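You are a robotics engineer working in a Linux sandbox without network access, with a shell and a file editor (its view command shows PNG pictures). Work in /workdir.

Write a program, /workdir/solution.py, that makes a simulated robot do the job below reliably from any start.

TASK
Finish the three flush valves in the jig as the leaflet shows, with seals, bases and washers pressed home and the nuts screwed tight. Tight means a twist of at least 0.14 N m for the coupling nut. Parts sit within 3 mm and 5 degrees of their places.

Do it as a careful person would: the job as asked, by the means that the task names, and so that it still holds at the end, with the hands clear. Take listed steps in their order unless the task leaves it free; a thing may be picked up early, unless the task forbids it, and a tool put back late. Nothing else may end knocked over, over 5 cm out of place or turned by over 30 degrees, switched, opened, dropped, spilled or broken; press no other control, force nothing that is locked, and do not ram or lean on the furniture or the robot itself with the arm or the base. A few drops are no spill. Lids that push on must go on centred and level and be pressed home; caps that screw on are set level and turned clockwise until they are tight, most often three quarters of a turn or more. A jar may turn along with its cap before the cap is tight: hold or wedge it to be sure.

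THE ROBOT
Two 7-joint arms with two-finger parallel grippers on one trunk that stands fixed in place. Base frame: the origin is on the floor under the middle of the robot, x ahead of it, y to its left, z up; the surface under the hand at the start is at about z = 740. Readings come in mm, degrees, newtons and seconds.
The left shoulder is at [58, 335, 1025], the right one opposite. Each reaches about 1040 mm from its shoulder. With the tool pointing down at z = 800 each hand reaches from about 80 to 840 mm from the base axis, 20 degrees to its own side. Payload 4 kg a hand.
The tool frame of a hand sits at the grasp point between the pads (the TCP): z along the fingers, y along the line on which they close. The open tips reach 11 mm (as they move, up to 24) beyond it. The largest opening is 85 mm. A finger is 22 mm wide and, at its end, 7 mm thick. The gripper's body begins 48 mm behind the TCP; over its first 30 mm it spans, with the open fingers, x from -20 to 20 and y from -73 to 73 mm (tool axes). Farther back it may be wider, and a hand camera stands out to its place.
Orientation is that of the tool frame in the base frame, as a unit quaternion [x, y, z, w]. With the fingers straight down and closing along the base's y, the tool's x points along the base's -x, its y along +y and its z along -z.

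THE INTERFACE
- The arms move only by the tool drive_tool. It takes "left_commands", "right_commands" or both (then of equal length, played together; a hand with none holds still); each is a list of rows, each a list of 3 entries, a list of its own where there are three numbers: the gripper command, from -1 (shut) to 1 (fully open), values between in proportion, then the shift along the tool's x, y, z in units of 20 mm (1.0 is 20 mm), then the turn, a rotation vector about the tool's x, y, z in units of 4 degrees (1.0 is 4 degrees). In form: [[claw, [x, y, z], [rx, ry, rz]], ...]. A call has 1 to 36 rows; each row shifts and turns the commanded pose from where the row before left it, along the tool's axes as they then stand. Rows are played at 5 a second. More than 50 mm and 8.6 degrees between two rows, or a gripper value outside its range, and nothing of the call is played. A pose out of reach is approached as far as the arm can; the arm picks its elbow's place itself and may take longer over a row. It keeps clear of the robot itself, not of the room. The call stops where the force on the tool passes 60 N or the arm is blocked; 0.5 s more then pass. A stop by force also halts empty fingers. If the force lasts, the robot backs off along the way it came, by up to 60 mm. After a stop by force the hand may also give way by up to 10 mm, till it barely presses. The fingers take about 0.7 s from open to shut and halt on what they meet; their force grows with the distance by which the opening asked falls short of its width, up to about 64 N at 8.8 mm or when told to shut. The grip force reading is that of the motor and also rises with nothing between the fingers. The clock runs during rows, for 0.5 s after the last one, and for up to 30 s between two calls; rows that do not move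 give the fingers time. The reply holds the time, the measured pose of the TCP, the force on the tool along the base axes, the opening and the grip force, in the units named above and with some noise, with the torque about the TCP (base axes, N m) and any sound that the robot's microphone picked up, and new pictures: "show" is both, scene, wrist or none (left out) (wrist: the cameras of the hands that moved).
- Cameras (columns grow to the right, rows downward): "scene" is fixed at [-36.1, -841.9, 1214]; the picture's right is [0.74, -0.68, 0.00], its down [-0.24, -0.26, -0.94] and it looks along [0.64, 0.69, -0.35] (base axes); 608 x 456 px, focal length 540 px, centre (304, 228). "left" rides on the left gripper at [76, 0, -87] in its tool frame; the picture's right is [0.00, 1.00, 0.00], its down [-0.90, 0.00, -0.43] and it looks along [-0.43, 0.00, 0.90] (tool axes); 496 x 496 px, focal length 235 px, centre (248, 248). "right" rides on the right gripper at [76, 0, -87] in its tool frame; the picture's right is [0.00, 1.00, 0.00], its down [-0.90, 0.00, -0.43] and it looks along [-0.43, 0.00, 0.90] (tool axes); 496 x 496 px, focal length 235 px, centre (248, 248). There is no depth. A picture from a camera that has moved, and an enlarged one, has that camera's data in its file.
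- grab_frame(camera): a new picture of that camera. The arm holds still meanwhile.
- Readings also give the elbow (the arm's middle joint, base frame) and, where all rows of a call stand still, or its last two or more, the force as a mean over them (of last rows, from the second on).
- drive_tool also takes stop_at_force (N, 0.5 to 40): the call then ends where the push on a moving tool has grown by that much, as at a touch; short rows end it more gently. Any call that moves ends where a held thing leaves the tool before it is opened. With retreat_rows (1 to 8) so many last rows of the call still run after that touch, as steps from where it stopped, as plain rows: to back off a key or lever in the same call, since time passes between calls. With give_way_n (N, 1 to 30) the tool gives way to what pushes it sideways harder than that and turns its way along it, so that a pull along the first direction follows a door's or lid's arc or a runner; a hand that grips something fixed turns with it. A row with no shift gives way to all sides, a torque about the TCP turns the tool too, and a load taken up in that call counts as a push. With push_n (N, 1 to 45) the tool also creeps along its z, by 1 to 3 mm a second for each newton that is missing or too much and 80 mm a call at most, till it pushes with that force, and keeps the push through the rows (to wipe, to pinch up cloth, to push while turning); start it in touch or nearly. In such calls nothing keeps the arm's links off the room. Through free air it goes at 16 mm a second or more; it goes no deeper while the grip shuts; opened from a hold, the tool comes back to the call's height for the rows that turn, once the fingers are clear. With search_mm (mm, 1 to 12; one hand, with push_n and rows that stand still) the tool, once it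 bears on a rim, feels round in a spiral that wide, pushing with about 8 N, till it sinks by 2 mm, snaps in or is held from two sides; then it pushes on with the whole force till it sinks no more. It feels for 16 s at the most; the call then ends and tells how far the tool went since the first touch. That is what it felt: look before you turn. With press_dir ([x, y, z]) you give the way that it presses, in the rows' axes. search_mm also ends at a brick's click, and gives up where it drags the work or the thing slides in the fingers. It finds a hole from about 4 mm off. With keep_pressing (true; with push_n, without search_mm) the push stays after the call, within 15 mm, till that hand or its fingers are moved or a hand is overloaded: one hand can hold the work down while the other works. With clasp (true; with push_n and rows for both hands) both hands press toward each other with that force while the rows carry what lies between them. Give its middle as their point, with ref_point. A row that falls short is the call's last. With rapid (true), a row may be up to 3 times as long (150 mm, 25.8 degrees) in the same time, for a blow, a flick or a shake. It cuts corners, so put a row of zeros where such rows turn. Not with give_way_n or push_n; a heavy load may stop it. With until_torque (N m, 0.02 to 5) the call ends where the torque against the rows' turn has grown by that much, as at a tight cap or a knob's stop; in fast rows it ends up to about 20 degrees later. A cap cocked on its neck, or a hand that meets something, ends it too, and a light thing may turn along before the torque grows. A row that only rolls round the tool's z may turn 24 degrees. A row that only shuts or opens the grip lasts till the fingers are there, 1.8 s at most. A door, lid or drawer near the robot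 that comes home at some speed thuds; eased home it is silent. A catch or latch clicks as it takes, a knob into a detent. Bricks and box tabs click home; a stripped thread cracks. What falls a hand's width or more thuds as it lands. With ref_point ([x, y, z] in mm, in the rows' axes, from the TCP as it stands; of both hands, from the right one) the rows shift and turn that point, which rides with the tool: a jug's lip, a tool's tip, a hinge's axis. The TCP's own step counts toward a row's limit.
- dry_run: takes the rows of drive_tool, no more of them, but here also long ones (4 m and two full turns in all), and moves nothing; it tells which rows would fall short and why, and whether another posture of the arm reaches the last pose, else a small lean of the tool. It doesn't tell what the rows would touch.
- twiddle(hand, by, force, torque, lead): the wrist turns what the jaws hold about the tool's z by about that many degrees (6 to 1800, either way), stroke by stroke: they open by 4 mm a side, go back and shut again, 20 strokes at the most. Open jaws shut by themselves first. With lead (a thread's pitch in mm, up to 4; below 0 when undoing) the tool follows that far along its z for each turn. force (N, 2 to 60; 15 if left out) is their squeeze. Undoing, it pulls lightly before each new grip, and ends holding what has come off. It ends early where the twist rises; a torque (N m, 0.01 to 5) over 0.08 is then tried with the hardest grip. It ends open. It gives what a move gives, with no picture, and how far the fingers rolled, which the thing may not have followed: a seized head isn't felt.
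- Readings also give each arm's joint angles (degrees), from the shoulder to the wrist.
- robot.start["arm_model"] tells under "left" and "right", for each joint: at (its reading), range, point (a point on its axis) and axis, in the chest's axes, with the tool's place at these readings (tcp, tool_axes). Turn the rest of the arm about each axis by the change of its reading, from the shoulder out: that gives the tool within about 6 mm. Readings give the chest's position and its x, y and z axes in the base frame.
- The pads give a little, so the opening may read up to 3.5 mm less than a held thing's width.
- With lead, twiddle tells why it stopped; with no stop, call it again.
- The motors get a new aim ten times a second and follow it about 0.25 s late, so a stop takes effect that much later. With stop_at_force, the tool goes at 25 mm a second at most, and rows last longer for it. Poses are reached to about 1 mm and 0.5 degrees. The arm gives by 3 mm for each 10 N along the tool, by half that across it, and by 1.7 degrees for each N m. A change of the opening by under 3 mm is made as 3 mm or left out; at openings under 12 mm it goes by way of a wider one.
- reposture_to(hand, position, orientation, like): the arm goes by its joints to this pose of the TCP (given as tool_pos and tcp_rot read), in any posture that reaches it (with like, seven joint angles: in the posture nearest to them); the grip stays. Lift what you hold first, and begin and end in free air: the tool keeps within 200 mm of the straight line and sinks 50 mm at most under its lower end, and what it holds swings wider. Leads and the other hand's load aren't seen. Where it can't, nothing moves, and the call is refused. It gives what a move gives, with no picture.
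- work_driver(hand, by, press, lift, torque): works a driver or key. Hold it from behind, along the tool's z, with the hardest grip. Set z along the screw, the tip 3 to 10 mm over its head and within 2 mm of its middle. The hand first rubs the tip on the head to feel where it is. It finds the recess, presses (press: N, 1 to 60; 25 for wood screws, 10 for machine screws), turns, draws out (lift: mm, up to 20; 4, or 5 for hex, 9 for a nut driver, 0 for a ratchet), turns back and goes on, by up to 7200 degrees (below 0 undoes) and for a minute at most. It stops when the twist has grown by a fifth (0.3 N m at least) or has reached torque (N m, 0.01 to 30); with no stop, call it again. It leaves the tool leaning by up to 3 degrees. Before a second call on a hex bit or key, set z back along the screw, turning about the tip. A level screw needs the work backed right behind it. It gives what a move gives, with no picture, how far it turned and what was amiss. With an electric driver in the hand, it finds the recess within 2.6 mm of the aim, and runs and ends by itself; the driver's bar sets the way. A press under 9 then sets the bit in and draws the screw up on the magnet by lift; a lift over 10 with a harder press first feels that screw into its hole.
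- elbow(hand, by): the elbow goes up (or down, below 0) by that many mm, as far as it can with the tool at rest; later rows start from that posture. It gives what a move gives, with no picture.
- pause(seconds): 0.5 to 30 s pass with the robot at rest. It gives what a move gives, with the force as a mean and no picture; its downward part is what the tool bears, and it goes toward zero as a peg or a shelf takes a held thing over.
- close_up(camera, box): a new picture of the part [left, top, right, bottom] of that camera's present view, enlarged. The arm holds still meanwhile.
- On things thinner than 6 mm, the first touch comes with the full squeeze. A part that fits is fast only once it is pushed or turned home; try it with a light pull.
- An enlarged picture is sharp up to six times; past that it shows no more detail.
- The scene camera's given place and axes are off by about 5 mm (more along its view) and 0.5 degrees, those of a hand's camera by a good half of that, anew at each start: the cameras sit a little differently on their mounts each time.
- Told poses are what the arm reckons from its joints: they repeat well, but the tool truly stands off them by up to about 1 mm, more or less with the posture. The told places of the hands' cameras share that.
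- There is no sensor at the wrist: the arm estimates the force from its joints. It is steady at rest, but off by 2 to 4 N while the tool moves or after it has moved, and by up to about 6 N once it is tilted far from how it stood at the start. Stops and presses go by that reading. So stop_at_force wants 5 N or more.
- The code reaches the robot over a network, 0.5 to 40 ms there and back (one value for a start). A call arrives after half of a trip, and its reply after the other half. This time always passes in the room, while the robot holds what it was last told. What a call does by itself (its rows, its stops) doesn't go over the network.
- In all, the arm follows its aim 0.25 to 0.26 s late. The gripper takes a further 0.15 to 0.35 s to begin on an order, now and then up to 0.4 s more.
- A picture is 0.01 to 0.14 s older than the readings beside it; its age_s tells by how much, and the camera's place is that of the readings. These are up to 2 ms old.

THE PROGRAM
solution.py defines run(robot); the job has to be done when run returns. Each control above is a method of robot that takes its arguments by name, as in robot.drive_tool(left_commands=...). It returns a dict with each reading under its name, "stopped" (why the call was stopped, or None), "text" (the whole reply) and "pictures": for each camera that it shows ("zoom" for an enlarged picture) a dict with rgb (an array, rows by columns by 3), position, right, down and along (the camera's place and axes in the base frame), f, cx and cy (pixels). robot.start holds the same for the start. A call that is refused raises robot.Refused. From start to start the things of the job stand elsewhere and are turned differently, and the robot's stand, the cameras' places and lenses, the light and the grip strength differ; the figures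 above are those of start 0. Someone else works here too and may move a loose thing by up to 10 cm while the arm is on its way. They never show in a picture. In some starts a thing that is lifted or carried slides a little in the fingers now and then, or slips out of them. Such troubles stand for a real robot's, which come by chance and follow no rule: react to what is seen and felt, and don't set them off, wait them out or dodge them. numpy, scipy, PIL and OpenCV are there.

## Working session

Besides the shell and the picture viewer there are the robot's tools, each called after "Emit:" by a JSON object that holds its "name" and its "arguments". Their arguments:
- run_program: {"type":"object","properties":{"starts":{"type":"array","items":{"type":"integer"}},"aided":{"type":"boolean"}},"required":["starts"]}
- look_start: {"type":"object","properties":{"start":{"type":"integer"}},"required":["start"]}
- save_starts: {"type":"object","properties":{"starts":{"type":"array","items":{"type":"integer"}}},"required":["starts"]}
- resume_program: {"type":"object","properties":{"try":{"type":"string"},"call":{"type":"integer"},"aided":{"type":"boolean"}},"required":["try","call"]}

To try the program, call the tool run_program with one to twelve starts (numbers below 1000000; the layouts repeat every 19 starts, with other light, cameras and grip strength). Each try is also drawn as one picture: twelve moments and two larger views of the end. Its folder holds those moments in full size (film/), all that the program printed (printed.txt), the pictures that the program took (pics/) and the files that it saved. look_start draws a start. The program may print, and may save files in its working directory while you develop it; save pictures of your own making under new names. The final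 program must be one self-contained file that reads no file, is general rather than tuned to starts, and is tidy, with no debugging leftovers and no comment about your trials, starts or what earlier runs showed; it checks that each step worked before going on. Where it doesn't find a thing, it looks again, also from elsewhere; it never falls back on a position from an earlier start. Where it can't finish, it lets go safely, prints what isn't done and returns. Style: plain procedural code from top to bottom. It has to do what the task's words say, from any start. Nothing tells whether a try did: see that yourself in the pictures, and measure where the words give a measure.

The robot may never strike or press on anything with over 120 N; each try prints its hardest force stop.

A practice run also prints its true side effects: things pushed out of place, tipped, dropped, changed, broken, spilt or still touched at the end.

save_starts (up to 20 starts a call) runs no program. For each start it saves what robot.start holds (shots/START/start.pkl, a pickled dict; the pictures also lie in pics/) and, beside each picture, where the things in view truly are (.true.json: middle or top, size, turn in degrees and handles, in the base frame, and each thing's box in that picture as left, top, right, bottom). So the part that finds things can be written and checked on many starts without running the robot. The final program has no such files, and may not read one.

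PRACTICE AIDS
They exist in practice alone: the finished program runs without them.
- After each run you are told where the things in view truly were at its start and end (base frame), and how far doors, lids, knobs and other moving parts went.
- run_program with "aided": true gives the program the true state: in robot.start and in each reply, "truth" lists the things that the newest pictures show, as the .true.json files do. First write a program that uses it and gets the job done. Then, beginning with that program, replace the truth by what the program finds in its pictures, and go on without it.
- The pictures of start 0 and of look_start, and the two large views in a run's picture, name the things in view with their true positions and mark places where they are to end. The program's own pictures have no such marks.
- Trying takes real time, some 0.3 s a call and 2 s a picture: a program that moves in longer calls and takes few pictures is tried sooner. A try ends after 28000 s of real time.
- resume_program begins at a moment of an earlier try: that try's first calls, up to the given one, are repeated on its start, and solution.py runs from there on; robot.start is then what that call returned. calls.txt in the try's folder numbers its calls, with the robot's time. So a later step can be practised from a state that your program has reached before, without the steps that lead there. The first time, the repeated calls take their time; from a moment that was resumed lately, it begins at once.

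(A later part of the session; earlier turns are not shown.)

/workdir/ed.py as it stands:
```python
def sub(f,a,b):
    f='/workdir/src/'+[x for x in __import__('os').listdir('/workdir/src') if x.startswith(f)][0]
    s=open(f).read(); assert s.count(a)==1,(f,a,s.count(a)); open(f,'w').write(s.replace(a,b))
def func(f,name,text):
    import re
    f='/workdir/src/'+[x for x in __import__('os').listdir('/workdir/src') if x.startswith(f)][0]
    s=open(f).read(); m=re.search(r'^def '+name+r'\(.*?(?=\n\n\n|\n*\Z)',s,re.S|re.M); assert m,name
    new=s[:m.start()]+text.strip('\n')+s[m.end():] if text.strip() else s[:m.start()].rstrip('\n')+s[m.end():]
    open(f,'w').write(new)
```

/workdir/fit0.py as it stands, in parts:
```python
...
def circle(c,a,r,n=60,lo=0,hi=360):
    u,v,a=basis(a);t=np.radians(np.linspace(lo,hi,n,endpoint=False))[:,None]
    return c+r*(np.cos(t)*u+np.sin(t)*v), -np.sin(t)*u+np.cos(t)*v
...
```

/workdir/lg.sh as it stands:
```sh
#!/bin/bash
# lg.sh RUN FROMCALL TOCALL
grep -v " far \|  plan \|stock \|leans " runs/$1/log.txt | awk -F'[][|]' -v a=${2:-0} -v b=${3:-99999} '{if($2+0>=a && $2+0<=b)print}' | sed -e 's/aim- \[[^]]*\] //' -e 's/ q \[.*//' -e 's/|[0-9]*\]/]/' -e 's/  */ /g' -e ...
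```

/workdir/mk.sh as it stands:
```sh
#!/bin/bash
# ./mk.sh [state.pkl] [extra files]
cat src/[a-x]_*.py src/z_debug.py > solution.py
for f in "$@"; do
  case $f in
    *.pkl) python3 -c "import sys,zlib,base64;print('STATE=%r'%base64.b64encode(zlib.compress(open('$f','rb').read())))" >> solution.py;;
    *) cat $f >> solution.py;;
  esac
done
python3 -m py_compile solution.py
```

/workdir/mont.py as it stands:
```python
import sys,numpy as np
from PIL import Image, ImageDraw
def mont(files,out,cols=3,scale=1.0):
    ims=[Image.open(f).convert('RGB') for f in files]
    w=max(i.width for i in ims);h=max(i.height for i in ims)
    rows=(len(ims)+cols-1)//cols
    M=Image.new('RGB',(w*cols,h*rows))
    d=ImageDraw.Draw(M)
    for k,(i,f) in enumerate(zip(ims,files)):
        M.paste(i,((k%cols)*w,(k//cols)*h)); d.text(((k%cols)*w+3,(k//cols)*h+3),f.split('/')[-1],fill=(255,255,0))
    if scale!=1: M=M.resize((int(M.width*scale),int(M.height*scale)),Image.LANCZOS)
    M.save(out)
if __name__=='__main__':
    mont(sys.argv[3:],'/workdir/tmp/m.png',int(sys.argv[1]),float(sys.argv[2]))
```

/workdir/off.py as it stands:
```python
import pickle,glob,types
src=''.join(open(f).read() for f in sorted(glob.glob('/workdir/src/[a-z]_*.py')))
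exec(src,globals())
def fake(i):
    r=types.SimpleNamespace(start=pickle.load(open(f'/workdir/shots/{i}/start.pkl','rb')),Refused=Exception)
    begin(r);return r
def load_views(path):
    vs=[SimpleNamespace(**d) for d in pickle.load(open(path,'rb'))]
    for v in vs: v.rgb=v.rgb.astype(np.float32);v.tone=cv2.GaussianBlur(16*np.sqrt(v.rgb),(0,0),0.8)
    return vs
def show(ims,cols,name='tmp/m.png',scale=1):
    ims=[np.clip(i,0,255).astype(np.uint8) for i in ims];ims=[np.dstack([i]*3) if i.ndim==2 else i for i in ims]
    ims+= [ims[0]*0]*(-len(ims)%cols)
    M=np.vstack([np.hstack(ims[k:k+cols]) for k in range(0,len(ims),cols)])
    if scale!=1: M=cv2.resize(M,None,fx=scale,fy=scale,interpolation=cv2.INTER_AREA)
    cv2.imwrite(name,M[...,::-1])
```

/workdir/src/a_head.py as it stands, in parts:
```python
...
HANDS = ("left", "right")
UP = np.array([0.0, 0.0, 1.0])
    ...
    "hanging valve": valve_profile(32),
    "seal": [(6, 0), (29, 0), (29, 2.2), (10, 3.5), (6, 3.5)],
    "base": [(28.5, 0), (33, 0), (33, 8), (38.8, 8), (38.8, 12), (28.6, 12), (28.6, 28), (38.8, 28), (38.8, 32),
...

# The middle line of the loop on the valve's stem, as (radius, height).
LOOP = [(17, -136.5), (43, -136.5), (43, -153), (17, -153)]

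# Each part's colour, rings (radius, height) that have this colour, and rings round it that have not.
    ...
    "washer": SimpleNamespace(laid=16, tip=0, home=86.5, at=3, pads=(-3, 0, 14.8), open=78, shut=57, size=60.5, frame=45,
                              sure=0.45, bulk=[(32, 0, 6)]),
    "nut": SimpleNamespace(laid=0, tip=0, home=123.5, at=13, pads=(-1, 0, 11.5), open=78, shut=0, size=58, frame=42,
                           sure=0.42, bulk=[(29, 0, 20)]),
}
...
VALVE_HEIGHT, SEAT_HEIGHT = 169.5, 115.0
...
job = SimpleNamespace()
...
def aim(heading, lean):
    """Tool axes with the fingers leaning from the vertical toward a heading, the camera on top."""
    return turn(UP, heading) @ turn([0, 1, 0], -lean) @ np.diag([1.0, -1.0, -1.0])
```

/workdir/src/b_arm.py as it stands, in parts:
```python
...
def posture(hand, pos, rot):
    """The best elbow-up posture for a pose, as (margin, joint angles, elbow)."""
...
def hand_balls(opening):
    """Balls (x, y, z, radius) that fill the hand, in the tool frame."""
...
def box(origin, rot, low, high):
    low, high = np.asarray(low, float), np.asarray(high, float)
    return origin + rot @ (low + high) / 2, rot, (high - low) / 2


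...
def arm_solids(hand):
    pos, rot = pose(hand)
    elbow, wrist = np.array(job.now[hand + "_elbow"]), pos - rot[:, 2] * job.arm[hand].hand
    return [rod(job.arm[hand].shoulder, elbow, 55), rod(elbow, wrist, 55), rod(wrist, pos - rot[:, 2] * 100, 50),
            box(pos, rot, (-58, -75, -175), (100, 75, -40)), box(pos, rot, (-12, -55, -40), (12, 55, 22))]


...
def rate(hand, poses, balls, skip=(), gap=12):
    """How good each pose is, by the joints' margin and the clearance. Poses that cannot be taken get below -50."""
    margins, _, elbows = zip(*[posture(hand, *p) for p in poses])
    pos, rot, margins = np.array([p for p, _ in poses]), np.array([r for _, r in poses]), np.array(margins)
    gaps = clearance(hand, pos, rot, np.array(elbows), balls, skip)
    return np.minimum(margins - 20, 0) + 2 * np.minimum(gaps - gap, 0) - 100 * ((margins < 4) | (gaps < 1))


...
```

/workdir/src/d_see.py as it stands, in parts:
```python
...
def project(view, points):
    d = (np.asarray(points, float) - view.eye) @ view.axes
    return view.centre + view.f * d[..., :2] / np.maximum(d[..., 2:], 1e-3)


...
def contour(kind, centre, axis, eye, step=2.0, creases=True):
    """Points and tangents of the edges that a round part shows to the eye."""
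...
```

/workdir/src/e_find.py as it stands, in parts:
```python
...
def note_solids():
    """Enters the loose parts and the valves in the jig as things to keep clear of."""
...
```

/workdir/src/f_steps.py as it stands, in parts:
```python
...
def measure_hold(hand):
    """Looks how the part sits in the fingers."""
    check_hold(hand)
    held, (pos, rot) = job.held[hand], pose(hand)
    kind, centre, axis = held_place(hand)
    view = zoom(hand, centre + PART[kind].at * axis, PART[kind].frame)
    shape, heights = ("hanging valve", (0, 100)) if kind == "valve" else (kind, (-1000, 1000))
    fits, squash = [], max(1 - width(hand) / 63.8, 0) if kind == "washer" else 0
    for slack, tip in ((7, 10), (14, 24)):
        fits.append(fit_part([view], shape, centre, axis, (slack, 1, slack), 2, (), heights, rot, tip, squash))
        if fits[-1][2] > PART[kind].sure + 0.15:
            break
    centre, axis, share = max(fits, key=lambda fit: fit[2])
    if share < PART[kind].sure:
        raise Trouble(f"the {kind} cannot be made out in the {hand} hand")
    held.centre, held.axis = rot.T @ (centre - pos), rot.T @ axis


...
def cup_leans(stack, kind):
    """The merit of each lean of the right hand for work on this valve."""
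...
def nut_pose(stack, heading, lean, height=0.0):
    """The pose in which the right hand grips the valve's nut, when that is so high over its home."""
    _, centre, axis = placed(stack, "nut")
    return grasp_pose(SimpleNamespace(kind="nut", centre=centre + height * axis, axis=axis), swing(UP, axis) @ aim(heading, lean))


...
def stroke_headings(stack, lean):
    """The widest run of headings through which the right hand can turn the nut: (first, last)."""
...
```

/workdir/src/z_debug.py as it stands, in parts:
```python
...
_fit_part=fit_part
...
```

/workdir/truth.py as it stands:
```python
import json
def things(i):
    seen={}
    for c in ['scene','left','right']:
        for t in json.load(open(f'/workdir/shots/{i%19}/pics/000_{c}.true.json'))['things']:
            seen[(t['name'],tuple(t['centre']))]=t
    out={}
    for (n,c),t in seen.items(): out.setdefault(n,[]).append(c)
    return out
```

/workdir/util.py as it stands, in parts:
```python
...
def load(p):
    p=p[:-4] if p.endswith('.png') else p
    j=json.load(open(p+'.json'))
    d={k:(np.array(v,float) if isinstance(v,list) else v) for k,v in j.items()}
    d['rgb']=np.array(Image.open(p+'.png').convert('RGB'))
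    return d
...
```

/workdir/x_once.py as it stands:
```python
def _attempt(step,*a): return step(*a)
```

```bash
cd /workdir && python3 - <<'E'
from ed import *
s=open('src/a_head.py').read()
a=s.index('    "seal": [(6, 0)');b=s.index('}\n\n# The middle line')
s=s[:a]+'''    "seal": [(6.2, 0), (28.4, 0), (28.6, 0.3), (28.7, 3), (28.1, 3.6), (6, 3.7)],
    "base": [(28.1, 0), (33.8, 0), (33.8, 7.3), (38.8, 7.3), (39, 12.6), (28.7, 12.3), (28.7, 29), (38.9, 29), (38.9, 32),
             (23.3, 33.9), (23.2, 81.2), (22.1, 82.7), (19.6, 82.3), (19.3, 28), (28.1, 28)],
    "washer": [(23.7, 0.1), (31.3, 0), (31.7, 0.6), (31.7, 5.3), (31.2, 6), (24.2, 6), (23.8, 5.6)],
    "nut": [(25.3, 0), (28.9, 0), (28.9, 17.4), (28.3, 19.2), (26.6, 20), (20.3, 20), (20.3, 12.3), (25.3, 12.3)],
'''+s[b:]
open('src/a_head.py','w').write(s)
E
cat >> off.py <<'E'
def thaw(o):
    if isinstance(o,dict) and 'png' in o:
        v=SimpleNamespace(**{k:x for k,x in o.items() if k!='png'});v.rgb=cv2.imdecode(o['png'],1).astype(np.float32);v.tone=cv2.GaussianBlur(16*np.sqrt(v.rgb),(0,0),0.8);return v
    if isinstance(o,list): return [thaw(x) for x in o]
    return o
def loadf(p): return thaw(pickle.load(open(p,'rb')))
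def over(v,kind,c,a,step=4,col=(255,0,0)):
    im=v.rgb.astype(np.uint8).copy()
    for u,w in project(v,contour(kind,c,a,v.eye,step)[0]):
        if abs(u)<3000 and abs(w)<3000: cv2.circle(im,(int((u-.5)*16),int((w-.5)*16)),16,col,-1,cv2.LINE_AA,4)
    return im
E
cat > t.py <<'E'
exec(open('off.py').read());fake(1)
for p in ('032_start1/f002','032_start1/f003','031_start1/f006','031_start1/f002'):
    views,kind,c,a,A,K=loadf(f'runs/{p}.pkl');c2,a2,s=_fit_part(views,kind,c,a,*A,**K);print(kind,c2,np.degrees(a2[:2]),s)
ims=[]
for p in ('027_start1/f012','027_start1/f013','027_start1/f014','027_start1/f015','027_start1/f030','027_start0/f002'):
    views,kind,c,a,A,K=loadf(f'runs/{p}.pkl');c2,a2,s=_fit_part(views,kind,c,a,*A,**K);print(kind,c2,np.degrees(a2[:2]),s);ims.append(over(views[0],kind,c2,a2))
show(ims,3,scale=.9)
E
python3 t.py
```

```text
nut [ 460.6 -118.9 1069.2] [0.7 0.1] 0.7735042735042735
nut [ 460.  -119.5 1068.7] [2.8 2.2] 0.8238095238095238
nut [ 460.2 -118.2 1069.4] [-0.4 -1. ] 0.6932773109243697
washer [ 450.4 -101.3 1068.7] [-1.   2.6] 1.0
valve [460.7 375.6 776.2] [57.2  0. ] 0.8527131782945736
hanging valve [ 500.9   30.2 1118.8] [0.3 0.5] 0.796875
valve [499.6  30.9 909.5] [-0.2 -0.4] 0.6941176470588235
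valve [500.7  29.2 909.2] [-0.  -0.1] 0.856
valve [499.9 133.3 908.9] [ 1.  -1.3] 0.9511400651465798
hanging valve [ 655.1  -27.8 1115. ] [-1.9  1.9] 0.5942408376963351
```

View /workdir/tmp/m.png

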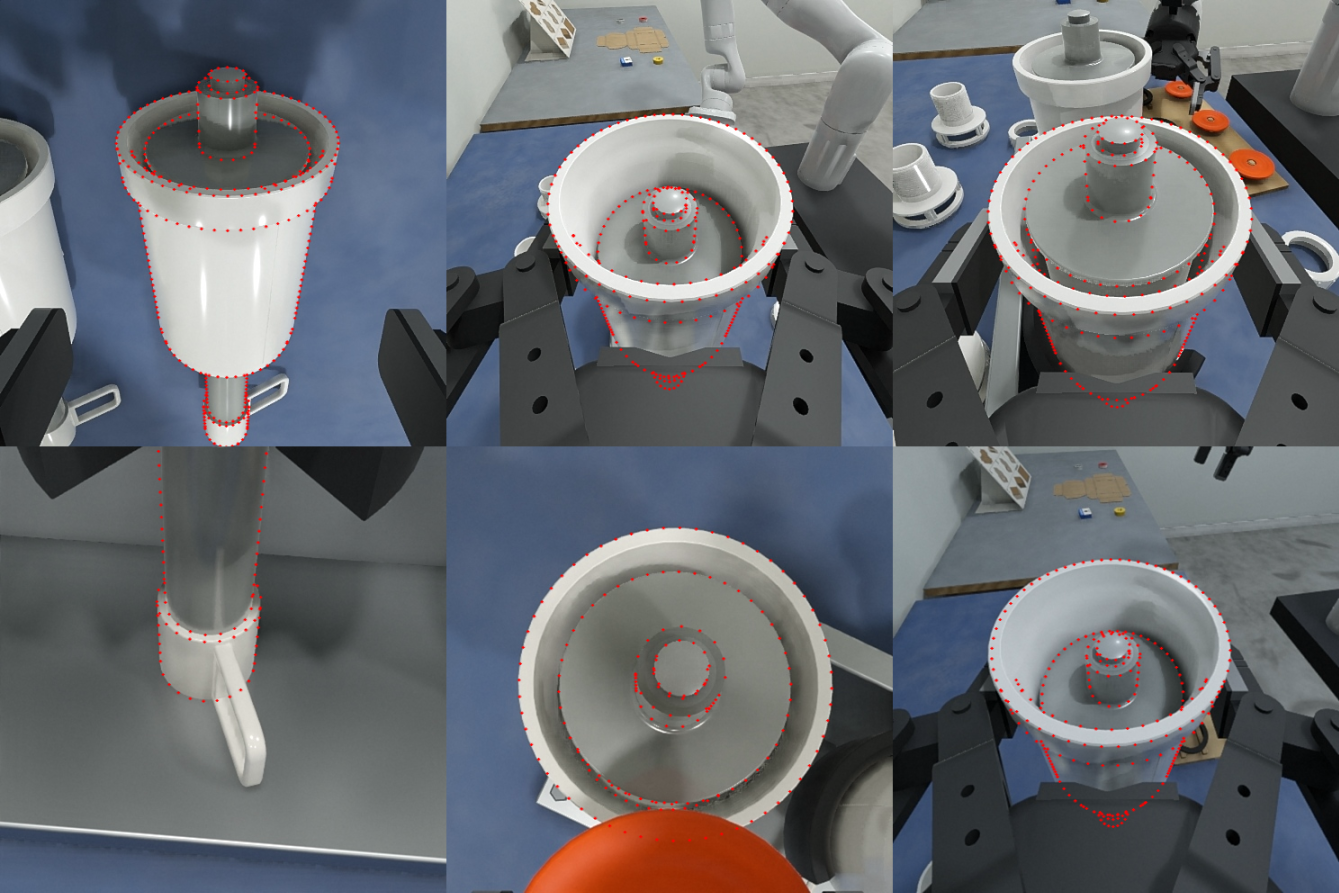

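```bash
cd /workdir && python3 - <<'E'
from ed import *
sub('f','''    centre, axis, share = max(fits, key=lambda fit: fit[2])
''','''    centre, axis, share = fits[-1] if fits[-1][2] > fits[0][2] + 0.08 else fits[0]
''')
sub('a','sure=0.42, bulk=[(29, 0, 20)]','sure=0.5, bulk=[(29, 0, 20)]')
sub('a','sure=0.45, bulk=[(32, 0, 6)]','sure=0.55, bulk=[(32, 0, 6)]')
E
./mk.sh runs/031_start1/state_462.pkl x_once.py
```

```text
(no output)
```

Emit:
{"name": "resume_program", "arguments": {"try": "031_start1", "call": 462, "aided": true}}

```text
start 1: the program ran to its end; ended at 1259 s after 256 calls; force stops 0; side effects: vj valve1 stem is still touched; vj nut3 is still touched; picture: runs/034_start1/film.png
truly, at the start (base frame, mm): unsealed flush valve middle [449.0, 485.0, 776.0], turned -91.0 degrees; unsealed flush valve middle [461.0, 374.0, 776.0], turned -88.0 degrees; unsealed flush valve middle [473.0, 263.0, 776.0], turned -85.0 degrees; orange seal middle [279.0, -176.0, 761.0], turned -83.0 degrees; valve base middle [634.0, 9.0, 782.0], turned -26.0 degrees; rubber washer middle [369.0, -166.0, 759.0], turned -83.0 degrees; coupling nut middle [289.0, -40.0, 750.0], turned 162.0 degrees; orange seal middle [292.0, -284.0, 761.0], turned -83.0 degrees; valve base middle [682.0, -338.0, 782.0], turned 102.0 degrees; rubber washer middle [381.0, -273.0, 759.0], turned -83.0 degrees; coupling nut middle [579.0, -310.0, 750.0], turned -123.0 degrees; orange seal middle [304.0, -391.0, 761.0], turned -83.0 degrees; valve base middle [694.0, -191.0, 782.0], turned 158.0 degrees; rubber washer middle [394.0, -381.0, 759.0], turned -83.0 degrees; coupling nut middle [498.0, -433.0, 750.0], turned -76.0 degrees; unsealed valve stem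 middle [461.0, 262.0, 775.0], slid to -0.0 (shut 0.0, open -32.0)
truly, at the end (base frame, mm): unsealed flush valve middle [499.0, 135.0, 910.0], turned -148.0 degrees; unsealed flush valve middle [500.0, 30.0, 909.0], turned 180.0 degrees; unsealed flush valve middle [499.0, -75.0, 910.0], turned -180.0 degrees; orange seal middle [496.0, 133.0, 987.0], turned 83.0 degrees; valve base middle [495.0, 132.0, 1003.0], turned -71.0 degrees; rubber washer middle [495.0, 132.0, 999.0], turned 20.0 degrees; coupling nut middle [500.0, -76.0, 1043.0], turned -128.0 degrees; valve base middle [500.0, -76.0, 1003.0], turned 92.0 degrees; rubber washer middle [501.0, 29.0, 999.0], turned -167.0 degrees; coupling nut middle [501.0, 29.0, 1042.0], turned -102.0 degrees; valve base middle [501.0, 29.0, 1003.0], turned 157.0 degrees; rubber washer middle [500.0, -76.0, 999.0], turned -155.0 degrees; coupling nut middle [496.0, 132.0, 1069.0], turned -62.0 degrees; unsealed valve stem middle [500.0, 135.0, 897.0], slid to 0.0 (shut 0.0, open -32.0); unsealed valve stem middle [499.0, 30.0, 897.0], slid to -0.3 (shut 0.0, open -32.0); unsealed valve stem middle [499.0, -75.0, 897.0], slid to -0.4 (shut 0.0, open -32.0)
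truly, parts that move: unsealed valve stem slides from 0 (shut) to -32 (open) mm: -0 at the start, -1 to -0 on the way, -0.4 at the end
CRASH Trouble('the nut does not go onto the left valve') lower
steps done 14 real 733 s
```

```bash
cd /workdir && ./lg.sh 034_start1 489 | grep -v '^ \|^Trace\|travel\|grip' | sed -e 's/moved \[[^]]*\] //' | cut -c1-150 | awk '/stroke /{printf "%s/%s ",int($3),$4;next}{print}' ; ./lg.sh 034_start1 690 | grep "travel l\|grip.* l\|lower" | cut -c1-150;  python3 mont.py 3 0.7 $(ls runs/034_start1/o*.jpg | tail -2) runs/034_start1/film/11*
```

```text
[493] fit nut [460.1 -119.6 1068.5] axis [3.2 2.6] share 0.84 o2 TRUTH err [-0.4 -0.2 -1.5] tilt 4 yaw -124.0
[493] hold [-1.3 1.2 11.6] lean 27.5 roll -0.2
[494] fit base [499.4 -76. 960.9] axis [0. 0.] share 0.84 o3 TRUTH err [-0.5 -1. -0.6] tilt 0 yaw 96.0
[499] lower 5.4 r [495.9 -77.7 1062.1] hd 45 ln 27 F [0.0, 0.1, 1.1] w 57.60 ff 48.40
[499] strokes (np.int64(75), np.int64(-25))
70/0.07 169/0.09 269/-0.08 369/0.01 470/-0.08 570/0.04 670/-0.20 770/0.06 870/0.16 970/-0.08 1070/0.24 [544] >> drive_tool stopped in row 5 (right hand): the torque grew by the amount asked F [-1.2, -0.4, 0.9] 
1087/0.24 [552] fit nut [499.9 -75.2 1031.5] axis [-0.2 0.1] share 0.79 o4 TRUTH err [-0.2 -1.2 -0.5] tilt 0 yaw -130.0
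[553] fit valve [499.4 -74. 909.4] axis [0.2 0.5] share 0.81 o5 TRUTH err [-0.6 1. 0.4] tilt 0 yaw 178.0
[553] loop 178.6 merit 0.99 o6
[553] straighten [-0.6 -1.4 -0.] -1.50
[553] strokes (np.int64(75), np.int64(-25))
[559] fit nut [499.7 -77.2 1031.4] axis [-0.2 -0.2] share 0.80 o7 TRUTH err [-0.3 -1.2 -1.6] tilt 1 yaw -128.0
[560] fit valve [499.3 -73.5 908.8] axis [0.1 -0.2] share 0.92 o8 TRUTH err [0.3 1.5 -1.2] tilt 1 yaw -180.0
[560] loop -179.4 merit 0.99 o9
[560] straighten [-0.5 0.5 -0.] 0.50
[565] ===== fit_nut middle valve real 336
[573] fit nut [579.1 -310.7 739.5] axis [-0. -0.] share 0.96 o10 TRUTH err [0.1 -0.7 -0.5] tilt 0 yaw -123.0
[594] fit nut [460.5 -15.2 1068.7] axis [0.7 -0.3] share 0.75 o11 TRUTH err [-0.4 -1.2 -1.3] tilt 1 yaw -98.0
[594] hold [-2.2 1. 10.4] lean 24.9 roll -0.0
[595] fit base [500.3 28.8 960.8] axis [0.8 0.] share 0.85 o12 TRUTH err [-0.2 -1.2 -0.7] tilt 1 yaw 161.0
[599] lower 5.7 r [498.9 28.3 1061.9] hd 45 ln 25 F [-0.2, 1.4, 3.1] w 57.60 ff 47.90
[599] strokes (np.int64(75), np.int64(-25))
70/0.10 170/-0.11 269/0.14 369/0.02 470/-0.10 570/0.05 670/-0.08 770/-0.14 870/-0.01 970/0.04 1070/0.28 [644] >> drive_tool stopped in row 3 (right hand): the torque grew by the amount asked F [-0.2, 1.6, 2.2] 
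1084/0.28 [652] fit nut [502. 29. 1031.6] axis [0.3 0.1] share 0.80 o13 TRUTH err [0.1 -1. -0.4] tilt 1 yaw -103.0
[653] fit valve [500.1 31. 908.8] axis [0.7 0.2] share 0.93 o14 TRUTH err [0.1 1. -0.2] tilt 1 yaw 179.0
[653] loop 178.6 merit 0.97 o15
[653] straighten [-2.4 -0.7 -0.] -1.50
[653] strokes (np.int64(95), np.int64(-5))
[659] fit nut [502.5 27.4 1031.8] axis [-0.1 -0.4] share 0.86 o16 TRUTH err [-0.5 -0.7 -0.2] tilt 1 yaw -100.0
[660] fit valve [500.1 31.2 908.2] axis [0.9 -0.4] share 0.93 o17 TRUTH err [0.1 1.2 -0.8] tilt 1 yaw -179.0
[660] loop -178.4 merit 0.97 o18
[660] straighten [-2.9 1. -0.] 1.51
[660] strokes (np.int64(90), np.int64(-10))
[666] fit nut [501.3 27.7 1031.5] axis [-0.1 -0.3] share 0.86 o19 TRUTH err [0.3 -1.3 -0.5] tilt 1 yaw -102.0
[667] fit valve [499.9 31.2 908.5] axis [0.5 -0.3] share 0.93 o20 TRUTH err [-0.1 1.2 -0.5] tilt 1 yaw 180.0
[667] loop 179.6 merit 0.98 o21
[667] straighten [-1.7 0.6 -0.] -0.50
[667] strokes (np.int64(90), np.int64(-10))
[673] fit nut [501.3 27.6 1031.6] axis [-0.1 -0.4] share 0.84 o22 TRUTH err [0.3 -1.4 -0.4] tilt 1 yaw -102.0
[674] fit valve [499.9 31.2 908.4] axis [0.5 -0.3] share 0.93 o23 TRUTH err [-0.1 1.2 -0.6] tilt 1 yaw 180.0
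[674] loop -179.9 merit 0.97 o24
[674] straighten [-1.7 0.7 -0.] 0.00
[680] ===== fit_nut left valve real 648
[688] fit nut [497.9 -432.9 739.5] axis [-0.1 -0.1] share 0.93 o25 TRUTH err [-0.2 0.1 -0.5] tilt 0 yaw -76.0
[711] fit nut [461.3 90.7 1069.] axis [-0.6 -1.7] share 0.75 o26 TRUTH err [0.2 -0.6 -1.] tilt 1 yaw -61.0
[711] hold [-0.3 1. 11.6] lean 22.9 roll 0.4
[712] fit base [494.8 131.5 960.9] axis [1. -0.2] share 0.61 o27 TRUTH err [0.5 -0.6 -0.6] tilt 3 yaw -71.0
[718] TROUBLE the nut does not go onto the left valve
[692] grip 0 r [493.5 -435.2 763.6] hd 30 ln 25 F [-1.2, 1.7, 2.1] w 57.90 ff 47.80
[702] grip 61 l [411.2 80.1 811.] hd 32 ln 49 F [1.6, -2.4, -2.0] w 60.80 ff 0.00
[702] travel l [411.2 80.1 811.] hd 32 ln 49 F [1.6, -2.4, -2.0] w 60.80 ff 0.00
[705] grip 0 l [461.7 111.7 781.] hd 32 ln 49 F [0.1, -3.0, -0.4] w 4.80 ff 46.10
```

View /workdir/tmp/m.png

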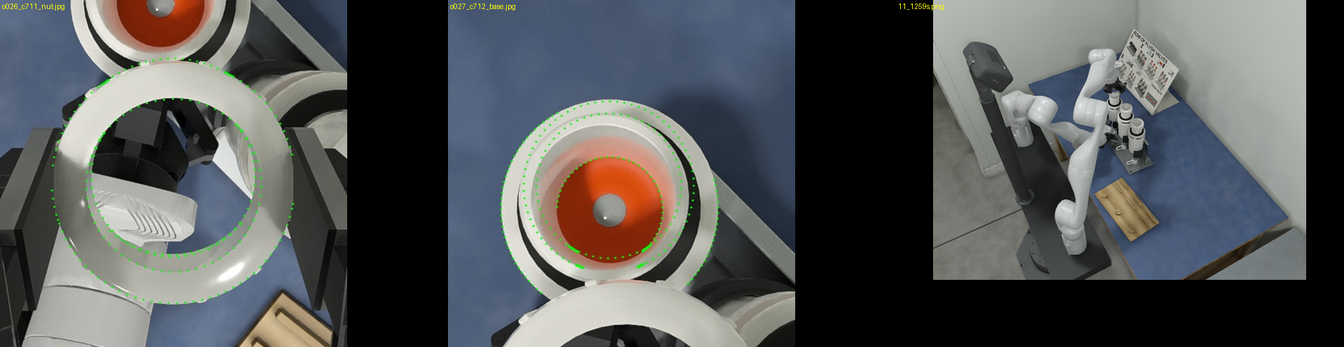

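```bash
cd /workdir && python3 - <<'E'
from ed import *
sub('b','''box(pos, rot, (-58, -75, -175), (100, 75, -40)), box(pos, rot, (-12, -55, -40), (12, 55, 22))]''','''box(pos, rot, (-58, -50, -135), (25, 50, -75)), box(pos, rot, (-20, -75, -95), (20, 75, -25)),
            box(pos, rot, (25, -50, -175), (100, 50, -80)), box(pos, rot, (-12, -55, -25), (12, 55, 22))]''')
E
cat >> off.py <<'E'
def load_state(path):
    calls,skip,start,state=pickle.load(open(path,'rb'));vars(job).update(state);job.now=dict(job.robot.start)
    for h in HANDS: put(h,*job.aim[h])
def put(h,p,R,w=None):
    m,q,e=posture(h,np.array(p,float),R);job.now[h+'_tool_pos']=list(p);job.now[h+'_tcp_rot']=Rotation.from_matrix(R).as_quat();job.now[h+'_elbow']=e;job.now[h+'_joint angles']=q
    if w: job.now[h+'_width']=w
def move_jig(x,y):
    d=np.array([x,y,740])-job.stacks[1].cup['left']
    for s in job.stacks:
        s.cup={h:s.cup['left']+d for h in HANDS};s.centre=s.cup['left']+VALVE_HEIGHT*UP;s.axis=UP
    for n in ('jig','cups','leaflet'): job.solids[n]=[(m+d,r,h) for m,r,h in job.solids[n]]
    job.solids['walls']=[(m+d,r,h) for m,r,h in job.solids['walls']]
    note_solids()
E
cat > t.py <<'E'
exec(open('off.py').read());fake(1);load_state('runs/034_start1/state_680.pkl');job.loose=[]
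import truth,json
J=set()
for i in range(19):
    for c in ('scene','left','right'):
        for t in json.load(open(f'shots/{i}/pics/000_{c}.true.json'))['things']:
            if 'jig' in t['name']: J.add((i,tuple(t['centre'][:2])))
print(sorted(J)[:40])
print([ (i,truth.things(i)['unsealed flush valve'][0][:2],len(truth.things(i)['unsealed flush valve'])) for i in range(19)])
for x,y in ((500,30),(500,80),(550,80),(600,30),(650,80),(650,30)):
    move_jig(x,y);s=job.stacks[2];out=[]
    for lean in (70,75,80,85,90):
      for side in (80,90,100):
        put('right',(430,-440,1100),aim(0,18))
        rot=aim(job.front+side,lean);p=s.centre+22*UP
        m=rate('left',[(p,rot),(p-70*rot[:,2],rot)],hand_balls(85),[s.name],8).min()
        put('left',p,rot);L=cup_leans(s,'nut');ln=max(L,key=L.get)
        hs=np.arange(-60,130,5);mm=rate('right',[nut_pose(s,h,ln,5) for h in hs],hand_balls(68),[s.name],8);f,l=stroke_headings(s,ln)
        out.append('%d/%d:%.0f,%d..%d(%.0f)'%(lean,side,m,f,l,mm[(hs>=l)&(hs<=f)].min()))
    print(x,y,ln,' '.join(out))
E
python3 t.py
```

```text
[]
[(0, (599.0, 535.0), 3), (1, (449.0, 485.0), 3), (2, (549.0, 485.0), 3), (3, (449.0, 485.0), 3), (4, (549.0, 535.0), 3), (5, (449.0, 485.0), 3), (6, (499.0, 585.0), 3), (7, (499.0, 435.0), 3), (8, (549.0, 435.0), 3), (9, (449.0, 585.0), 3), (10, (449.0, 485.0), 3), (11, (499.0, 385.0), 3), (12, (449.0, 435.0), 3), (13, (549.0, 485.0), 3), (14, (449.0, 385.0), 3), (15, (599.0, 485.0), 3), (16, (599.0, 485.0), 3), (17, (499.0, 485.0), 3), (18, (499.0, 485.0), 3)]
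[0|0] leans {25: 0, 30: -2, 35: -4, 40: -6, 20: -2, 15: -4, 10: -6}
[0|0] strokes (np.int64(115), np.int64(45))
[0|0] leans {25: 0, 30: -2, 35: -4, 40: -6, 20: -2, 15: -4, 10: -6}
[0|0] strokes (np.int64(125), np.int64(55))
[0|0] leans {25: 0, 30: -2, 35: -4, 40: -6, 20: -2, 15: -4, 10: -6}
[0|0] strokes (np.int64(125), np.int64(65))
[0|0] leans {25: 0, 30: -2, 35: -4, 40: -6, 20: -2, 15: -4, 10: -6}
[0|0] strokes (np.int64(105), np.int64(5))
[0|0] leans {25: 0, 30: -2, 35: -4, 40: -6, 20: -2, 15: -4, 10: -6}
[0|0] strokes (np.int64(115), np.int64(15))
[0|0] leans {25: 0, 30: -2, 35: -4, 40: -6, 20: -2, 15: -4, 10: -6}
[0|0] strokes (np.int64(125), np.int64(25))
[0|0] leans {25: 0, 30: -2, 35: -4, 40: -6, 20: -2, 15: -4, 10: -6}
[0|0] strokes (np.int64(75), np.int64(-25))
[0|0] leans {25: 0, 30: -2, 35: -4, 40: -6, 20: -2, 15: -4, 10: -6}
[0|0] strokes (np.int64(75), np.int64(-25))
[0|0] leans {25: 0, 30: -2, 35: -4, 40: -6, 20: -2, 15: -4, 10: -6}
[0|0] strokes (np.int64(75), np.int64(-25))
[0|0] leans {25: 0, 30: -2, 35: -4, 40: -6, 20: -2, 15: -4, 10: -6}
[0|0] strokes (np.int64(75), np.int64(-25))
[0|0] leans {25: 0, 30: -2, 35: -4, 40: -6, 20: -2, 15: -4, 10: -6}
[0|0] strokes (np.int64(75), np.int64(-25))
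[0|0] leans {25: 0, 30: -2, 35: -4, 40: -6, 20: -2, 15: -4, 10: -6}
[0|0] strokes (np.int64(75), np.int64(-25))
[0|0] leans {25: 0, 30: -2, 35: -4, 40: -6, 20: -2, 15: -4, 10: -6}
[0|0] strokes (np.int64(75), np.int64(-25))
[0|0] leans {25: 0, 30: -2, 35: -4, 40: -6, 20: -2, 15: -4, 10: -6}
[0|0] strokes (np.int64(75), np.int64(-25))
[0|0] leans {25: 0, 30: -2, 35: -4, 40: -6, 20: -2, 15: -4, 10: -6}
[0|0] strokes (np.int64(75), np.int64(-25))
500 30 25 70/80:0,115..45(0) 70/90:0,125..55(-0) 70/100:0,125..65(-0) 75/80:0,105..5(0) 75/90:0,115..15(0) 75/100:0,125..25(-0) 80/80:0,75..-25(0) 80/90:0,75..-25(0) 80/100:-115,75..-25(0) 85/80:0,75..-25(0) 85/90:0,75..-25(0) 85/100:-128,75..-25(0) 90/80:0,75..-25(0) 90/90:0,75..-25(0) 90/100:-182,75..-25(0)
[0|0] leans {25: 0, 30: -2, 35: -4, 40: -6, 20: -2, 15: -5}
[0|0] strokes (np.int64(110), np.int64(45))
[0|0] leans {25: 0, 30: -2, 35: -4, 40: -6, 20: -2, 15: -5}
[0|0] strokes (np.int64(110), np.int64(55))
[0|0] leans {25: 0, 30: -2, 35: -4, 40: -6, 20: -2, 15: -5}
[0|0] strokes (np.int64(110), np.int64(65))
[0|0] leans {25: 0, 30: -2, 35: -4, 40: -6, 20: -2, 15: -5}
[0|0] strokes (np.int64(105), np.int64(5))
[0|0] leans {25: 0, 30: -2, 35: -4, 40: -6, 20: -2, 15: -5}
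[0|0] strokes (np.int64(110), np.int64(10))
[0|0] leans {25: 0, 30: -2, 35: -4, 40: -6, 20: -2, 15: -5}
[0|0] strokes (np.int64(85), np.int64(-15))
[0|0] leans {25: 0, 30: -2, 35: -4, 40: -6, 20: -2, 15: -5}
[0|0] strokes (np.int64(90), np.int64(-10))
[0|0] leans {25: 0, 30: -2, 35: -4, 40: -6, 20: -2, 15: -5}
[0|0] strokes (np.int64(90), np.int64(-10))
[0|0] leans {25: 0, 30: -2, 35: -4, 40: -6, 20: -2, 15: -5}
[0|0] strokes (np.int64(90), np.int64(-10))
[0|0] leans {25: 0, 30: -2, 35: -4, 40: -6, 20: -2, 15: -5}
[0|0] strokes (np.int64(90), np.int64(-10))
[0|0] leans {25: 0, 30: -2, 35: -4, 40: -6, 20: -2, 15: -5}
[0|0] strokes (np.int64(90), np.int64(-10))
[0|0] leans {25: 0, 30: -2, 35: -4, 40: -6, 20: -2, 15: -5}
[0|0] strokes (np.int64(90), np.int64(-10))
[0|0] leans {25: 0, 30: -2, 35: -4, 40: -6, 20: -2, 15: -5}
[0|0] strokes (np.int64(90), np.int64(-10))
[0|0] leans {25: 0, 30: -2, 35: -4, 40: -6, 20: -2, 15: -5}
[0|0] strokes (np.int64(90), np.int64(-10))
[0|0] leans {25: 0, 30: -2, 35: -4, 40: -6, 20: -2, 15: -5}
[0|0] strokes (np.int64(90), np.int64(-10))
500 80 25 70/80:0,110..45(0) 70/90:0,110..55(0) 70/100:0,110..65(0) 75/80:0,105..5(0) 75/90:0,110..10(-1) 75/100:0,85..-15(-3) 80/80:0,90..-10(0) 80/90:0,90..-10(0) 80/100:0,90..-10(0) 85/80:0,90..-10(0) 85/90:0,90..-10(0) 85/100:0,90..-10(0) 90/80:0,90..-10(0) 90/90:0,90..-10(0) 90/100:-12,90..-10(0)
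[0|0] leans {25: 0, 30: -2, 35: -4, 40: -6, 20: -6}
[0|0] strokes (np.int64(90), np.int64(45))
[0|0] leans {25: 0, 30: -2, 35: -4, 40: -6, 20: -6}
[0|0] strokes (np.int64(90), np.int64(55))
[0|0] leans {25: 0, 30: -2, 35: -4, 40: -6, 20: -6}
[0|0] strokes (np.int64(90), np.int64(65))
[0|0] leans {25: 0, 30: -2, 35: -4, 40: -6, 20: -6}
[0|0] strokes (np.int64(95), np.int64(0))
[0|0] leans {25: 0, 30: -2, 35: -4, 40: -6, 20: -6}
[0|0] strokes (np.int64(95), np.int64(0))
[0|0] leans {25: 0, 30: -2, 35: -4, 40: -6, 20: -6}
[0|0] strokes (np.int64(95), np.int64(0))
[0|0] leans {25: 0, 30: -2, 35: -4, 40: -6, 20: -6}
[0|0] strokes (np.int64(90), np.int64(0))
[0|0] leans {25: 0, 30: -2, 35: -4, 40: -6, 20: -6}
[0|0] strokes (np.int64(90), np.int64(0))
[0|0] leans {25: 0, 30: -2, 35: -4, 40: -6, 20: -6}
[0|0] strokes (np.int64(90), np.int64(0))
[0|0] leans {25: 0, 30: -2, 35: -4, 40: -6, 20: -6}
[0|0] strokes (np.int64(90), np.int64(0))
[0|0] leans {25: 0, 30: -2, 35: -4, 40: -6, 20: -6}
[0|0] strokes (np.int64(90), np.int64(0))
[0|0] leans {25: 0, 30: -2, 35: -4, 40: -6, 20: -6}
[0|0] strokes (np.int64(90), np.int64(0))
[0|0] leans {25: 0, 30: -2, 35: -4, 40: -6, 20: -6}
[0|0] strokes (np.int64(90), np.int64(0))
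[0|0] leans {25: 0, 30: -2, 35: -4, 40: -6, 20: -6}
[0|0] strokes (np.int64(90), np.int64(0))
[0|0] leans {25: 0, 30: -2, 35: -4, 40: -6, 20: -6}
[0|0] strokes (np.int64(90), np.int64(0))
550 80 25 70/80:0,90..45(0) 70/90:0,90..55(0) 70/100:0,90..65(0) 75/80:0,95..0(-2) 75/90:0,95..0(-3) 75/100:0,95..0(-3) 80/80:0,90..0(0) 80/90:0,90..0(0) 80/100:0,90..0(0) 85/80:0,90..0(0) 85/90:0,90..0(0) 85/100:0,90..0(0) 90/80:0,90..0(0) 90/90:0,90..0(0) 90/100:0,90..0(0)
[0|0] leans {25: 0, 30: -2, 35: -4, 40: -6, 20: -10}
[0|0] strokes (np.int64(85), np.int64(45))
[0|0] leans {25: 0, 30: -2, 35: -4, 40: -6, 20: -10}
[0|0] strokes (np.int64(85), np.int64(55))
[0|0] leans {25: 0, 30: -2, 35: -4, 40: -6, 20: -10}
[0|0] strokes (np.int64(85), np.int64(65))
[0|0] leans {25: 0, 30: -2, 35: -4, 40: -6, 20: -10}
[0|0] strokes (np.int64(85), np.int64(0))
[0|0] leans {25: 0, 30: -2, 35: -4, 40: -6, 20: -10}
[0|0] strokes (np.int64(90), np.int64(-5))
[0|0] leans {25: 0, 30: -2, 35: -4, 40: -6, 20: -10}
[0|0] strokes (np.int64(90), np.int64(-5))
[0|0] leans {25: 0, 30: -2, 35: -4, 40: -6, 20: -10}
[0|0] strokes (np.int64(85), np.int64(-5))
[0|0] leans {25: 0, 30: -2, 35: -4, 40: -6, 20: -10}
[0|0] strokes (np.int64(85), np.int64(-5))
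[0|0] leans {25: 0, 30: -2, 35: -4, 40: -6, 20: -10}
[0|0] strokes (np.int64(85), np.int64(-5))
[0|0] leans {25: 0, 30: -2, 35: -4, 40: -6, 20: -10}
[0|0] strokes (np.int64(85), np.int64(-5))
[0|0] leans {25: 0, 30: -2, 35: -4, 40: -6, 20: -10}
[0|0] strokes (np.int64(85), np.int64(-5))
[0|0] leans {25: 0, 30: -2, 35: -4, 40: -6, 20: -10}
[0|0] strokes (np.int64(85), np.int64(-5))
[0|0] leans {25: 0, 30: -2, 35: -4, 40: -6, 20: -10}
[0|0] strokes (np.int64(85), np.int64(-5))
[0|0] leans {25: 0, 30: -2, 35: -4, 40: -6, 20: -10}
[0|0] strokes (np.int64(85), np.int64(-5))
[0|0] leans {25: 0, 30: -2, 35: -4, 40: -6, 20: -10}
[0|0] strokes (np.int64(85), np.int64(-5))
600 30 25 70/80:0,85..45(0) 70/90:0,85..55(0) 70/100:0,85..65(0) 75/80:0,85..0(-1) 75/90:0,90..-5(-3) 75/100:0,90..-5(-3) 80/80:0,85..-5(0) 80/90:0,85..-5(0) 80/100:0,85..-5(0) 85/80:0,85..-5(0) 85/90:0,85..-5(0) 85/100:0,85..-5(0) 90/80:0,85..-5(0) 90/90:0,85..-5(0) 90/100:0,85..-5(0)
[0|0] leans {35: -12, 40: -6}
[0|0] strokes (np.int64(85), np.int64(40))
[0|0] leans {35: -12, 40: -6}
[0|0] strokes (np.int64(85), np.int64(50))
[0|0] leans {35: -12, 40: -6}
[0|0] strokes (np.int64(85), np.int64(60))
[0|0] leans {35: -12, 40: -6}
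[0|0] strokes (np.int64(85), np.int64(0))
[0|0] leans {35: -12, 40: -6}
[0|0] strokes (np.int64(85), np.int64(10))
[0|0] leans {35: -12, 40: -6}
[0|0] strokes (np.int64(85), np.int64(0))
[0|0] leans {35: -12, 40: -6}
[0|0] strokes (np.int64(80), np.int64(0))
[0|0] leans {35: -12, 40: -6}
[0|0] strokes (np.int64(80), np.int64(0))
[0|0] leans {35: -12, 40: -6}
[0|0] strokes (np.int64(80), np.int64(0))
[0|0] leans {35: -12, 40: -6}
[0|0] strokes (np.int64(80), np.int64(0))
[0|0] leans {35: -12, 40: -6}
[0|0] strokes (np.int64(80), np.int64(0))
[0|0] leans {35: -12, 40: -6}
[0|0] strokes (np.int64(80), np.int64(0))
[0|0] leans {35: -12, 40: -6}
[0|0] strokes (np.int64(80), np.int64(0))
[0|0] leans {35: -12, 40: -6}
[0|0] strokes (np.int64(80), np.int64(0))
[0|0] leans {35: -12, 40: -6}
[0|0] strokes (np.int64(80), np.int64(0))
650 80 40 70/80:0,85..40(-2) 70/90:0,85..50(-2) 70/100:0,85..60(-2) 75/80:0,85..0(-2) 75/90:0,85..10(-2) 75/100:0,85..0(-5) 80/80:0,80..0(0) 80/90:0,80..0(0) 80/100:0,80..0(0) 85/80:0,80..0(0) 85/90:0,80..0(0) 85/100:0,80..0(0) 90/80:-2,80..0(0) 90/90:0,80..0(0) 90/100:0,80..0(0)
[0|0] leans {30: -4, 35: -4, 40: -6}
[0|0] strokes (np.int64(75), np.int64(45))
[0|0] leans {30: -4, 35: -4, 40: -6}
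[0|0] strokes (np.int64(75), np.int64(55))
[0|0] leans {30: -4, 35: -4, 40: -6}
[0|0] strokes (np.int64(80), np.int64(60))
[0|0] leans {30: -4, 35: -4, 40: -6}
[0|0] strokes (np.int64(75), np.int64(0))
[0|0] leans {30: -4, 35: -4, 40: -6}
[0|0] strokes (np.int64(80), np.int64(0))
[0|0] leans {30: -4, 35: -4, 40: -6}
[0|0] strokes (np.int64(80), np.int64(0))
[0|0] leans {30: -4, 35: -4, 40: -6}
[0|0] strokes (np.int64(75), np.int64(0))
[0|0] leans {30: -4, 35: -4, 40: -6}
[0|0] strokes (np.int64(75), np.int64(0))
[0|0] leans {30: -4, 35: -4, 40: -6}
[0|0] strokes (np.int64(75), np.int64(0))
[0|0] leans {30: -4, 35: -4, 40: -6}
[0|0] strokes (np.int64(75), np.int64(0))
[0|0] leans {30: -4, 35: -4, 40: -6}
[0|0] strokes (np.int64(75), np.int64(0))
[0|0] leans {30: -4, 35: -4, 40: -6}
[0|0] strokes (np.int64(75), np.int64(0))
[0|0] leans {30: -4, 35: -4, 40: -6}
[0|0] strokes (np.int64(75), np.int64(0))
[0|0] leans {30: -4, 35: -4, 40: -6}
[0|0] strokes (np.int64(75), np.int64(0))
[0|0] leans {30: -4, 35: -4, 40: -6}
[0|0] strokes (np.int64(75), np.int64(0))
650 30 30 70/80:0,75..45(0) 70/90:0,75..55(0) 70/100:0,80..60(-4) 75/80:0,75..0(-1) 75/90:0,80..0(-4) 75/100:0,80..0(-4) 80/80:0,75..0(-0) 80/90:0,75..0(-0) 80/100:0,75..0(-0) 85/80:0,75..0(-0) 85/90:0,75..0(-0) 85/100:0,75..0(-0) 90/80:0,75..0(-0) 90/90:0,75..0(-0) 90/100:0,75..0(-0)
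```

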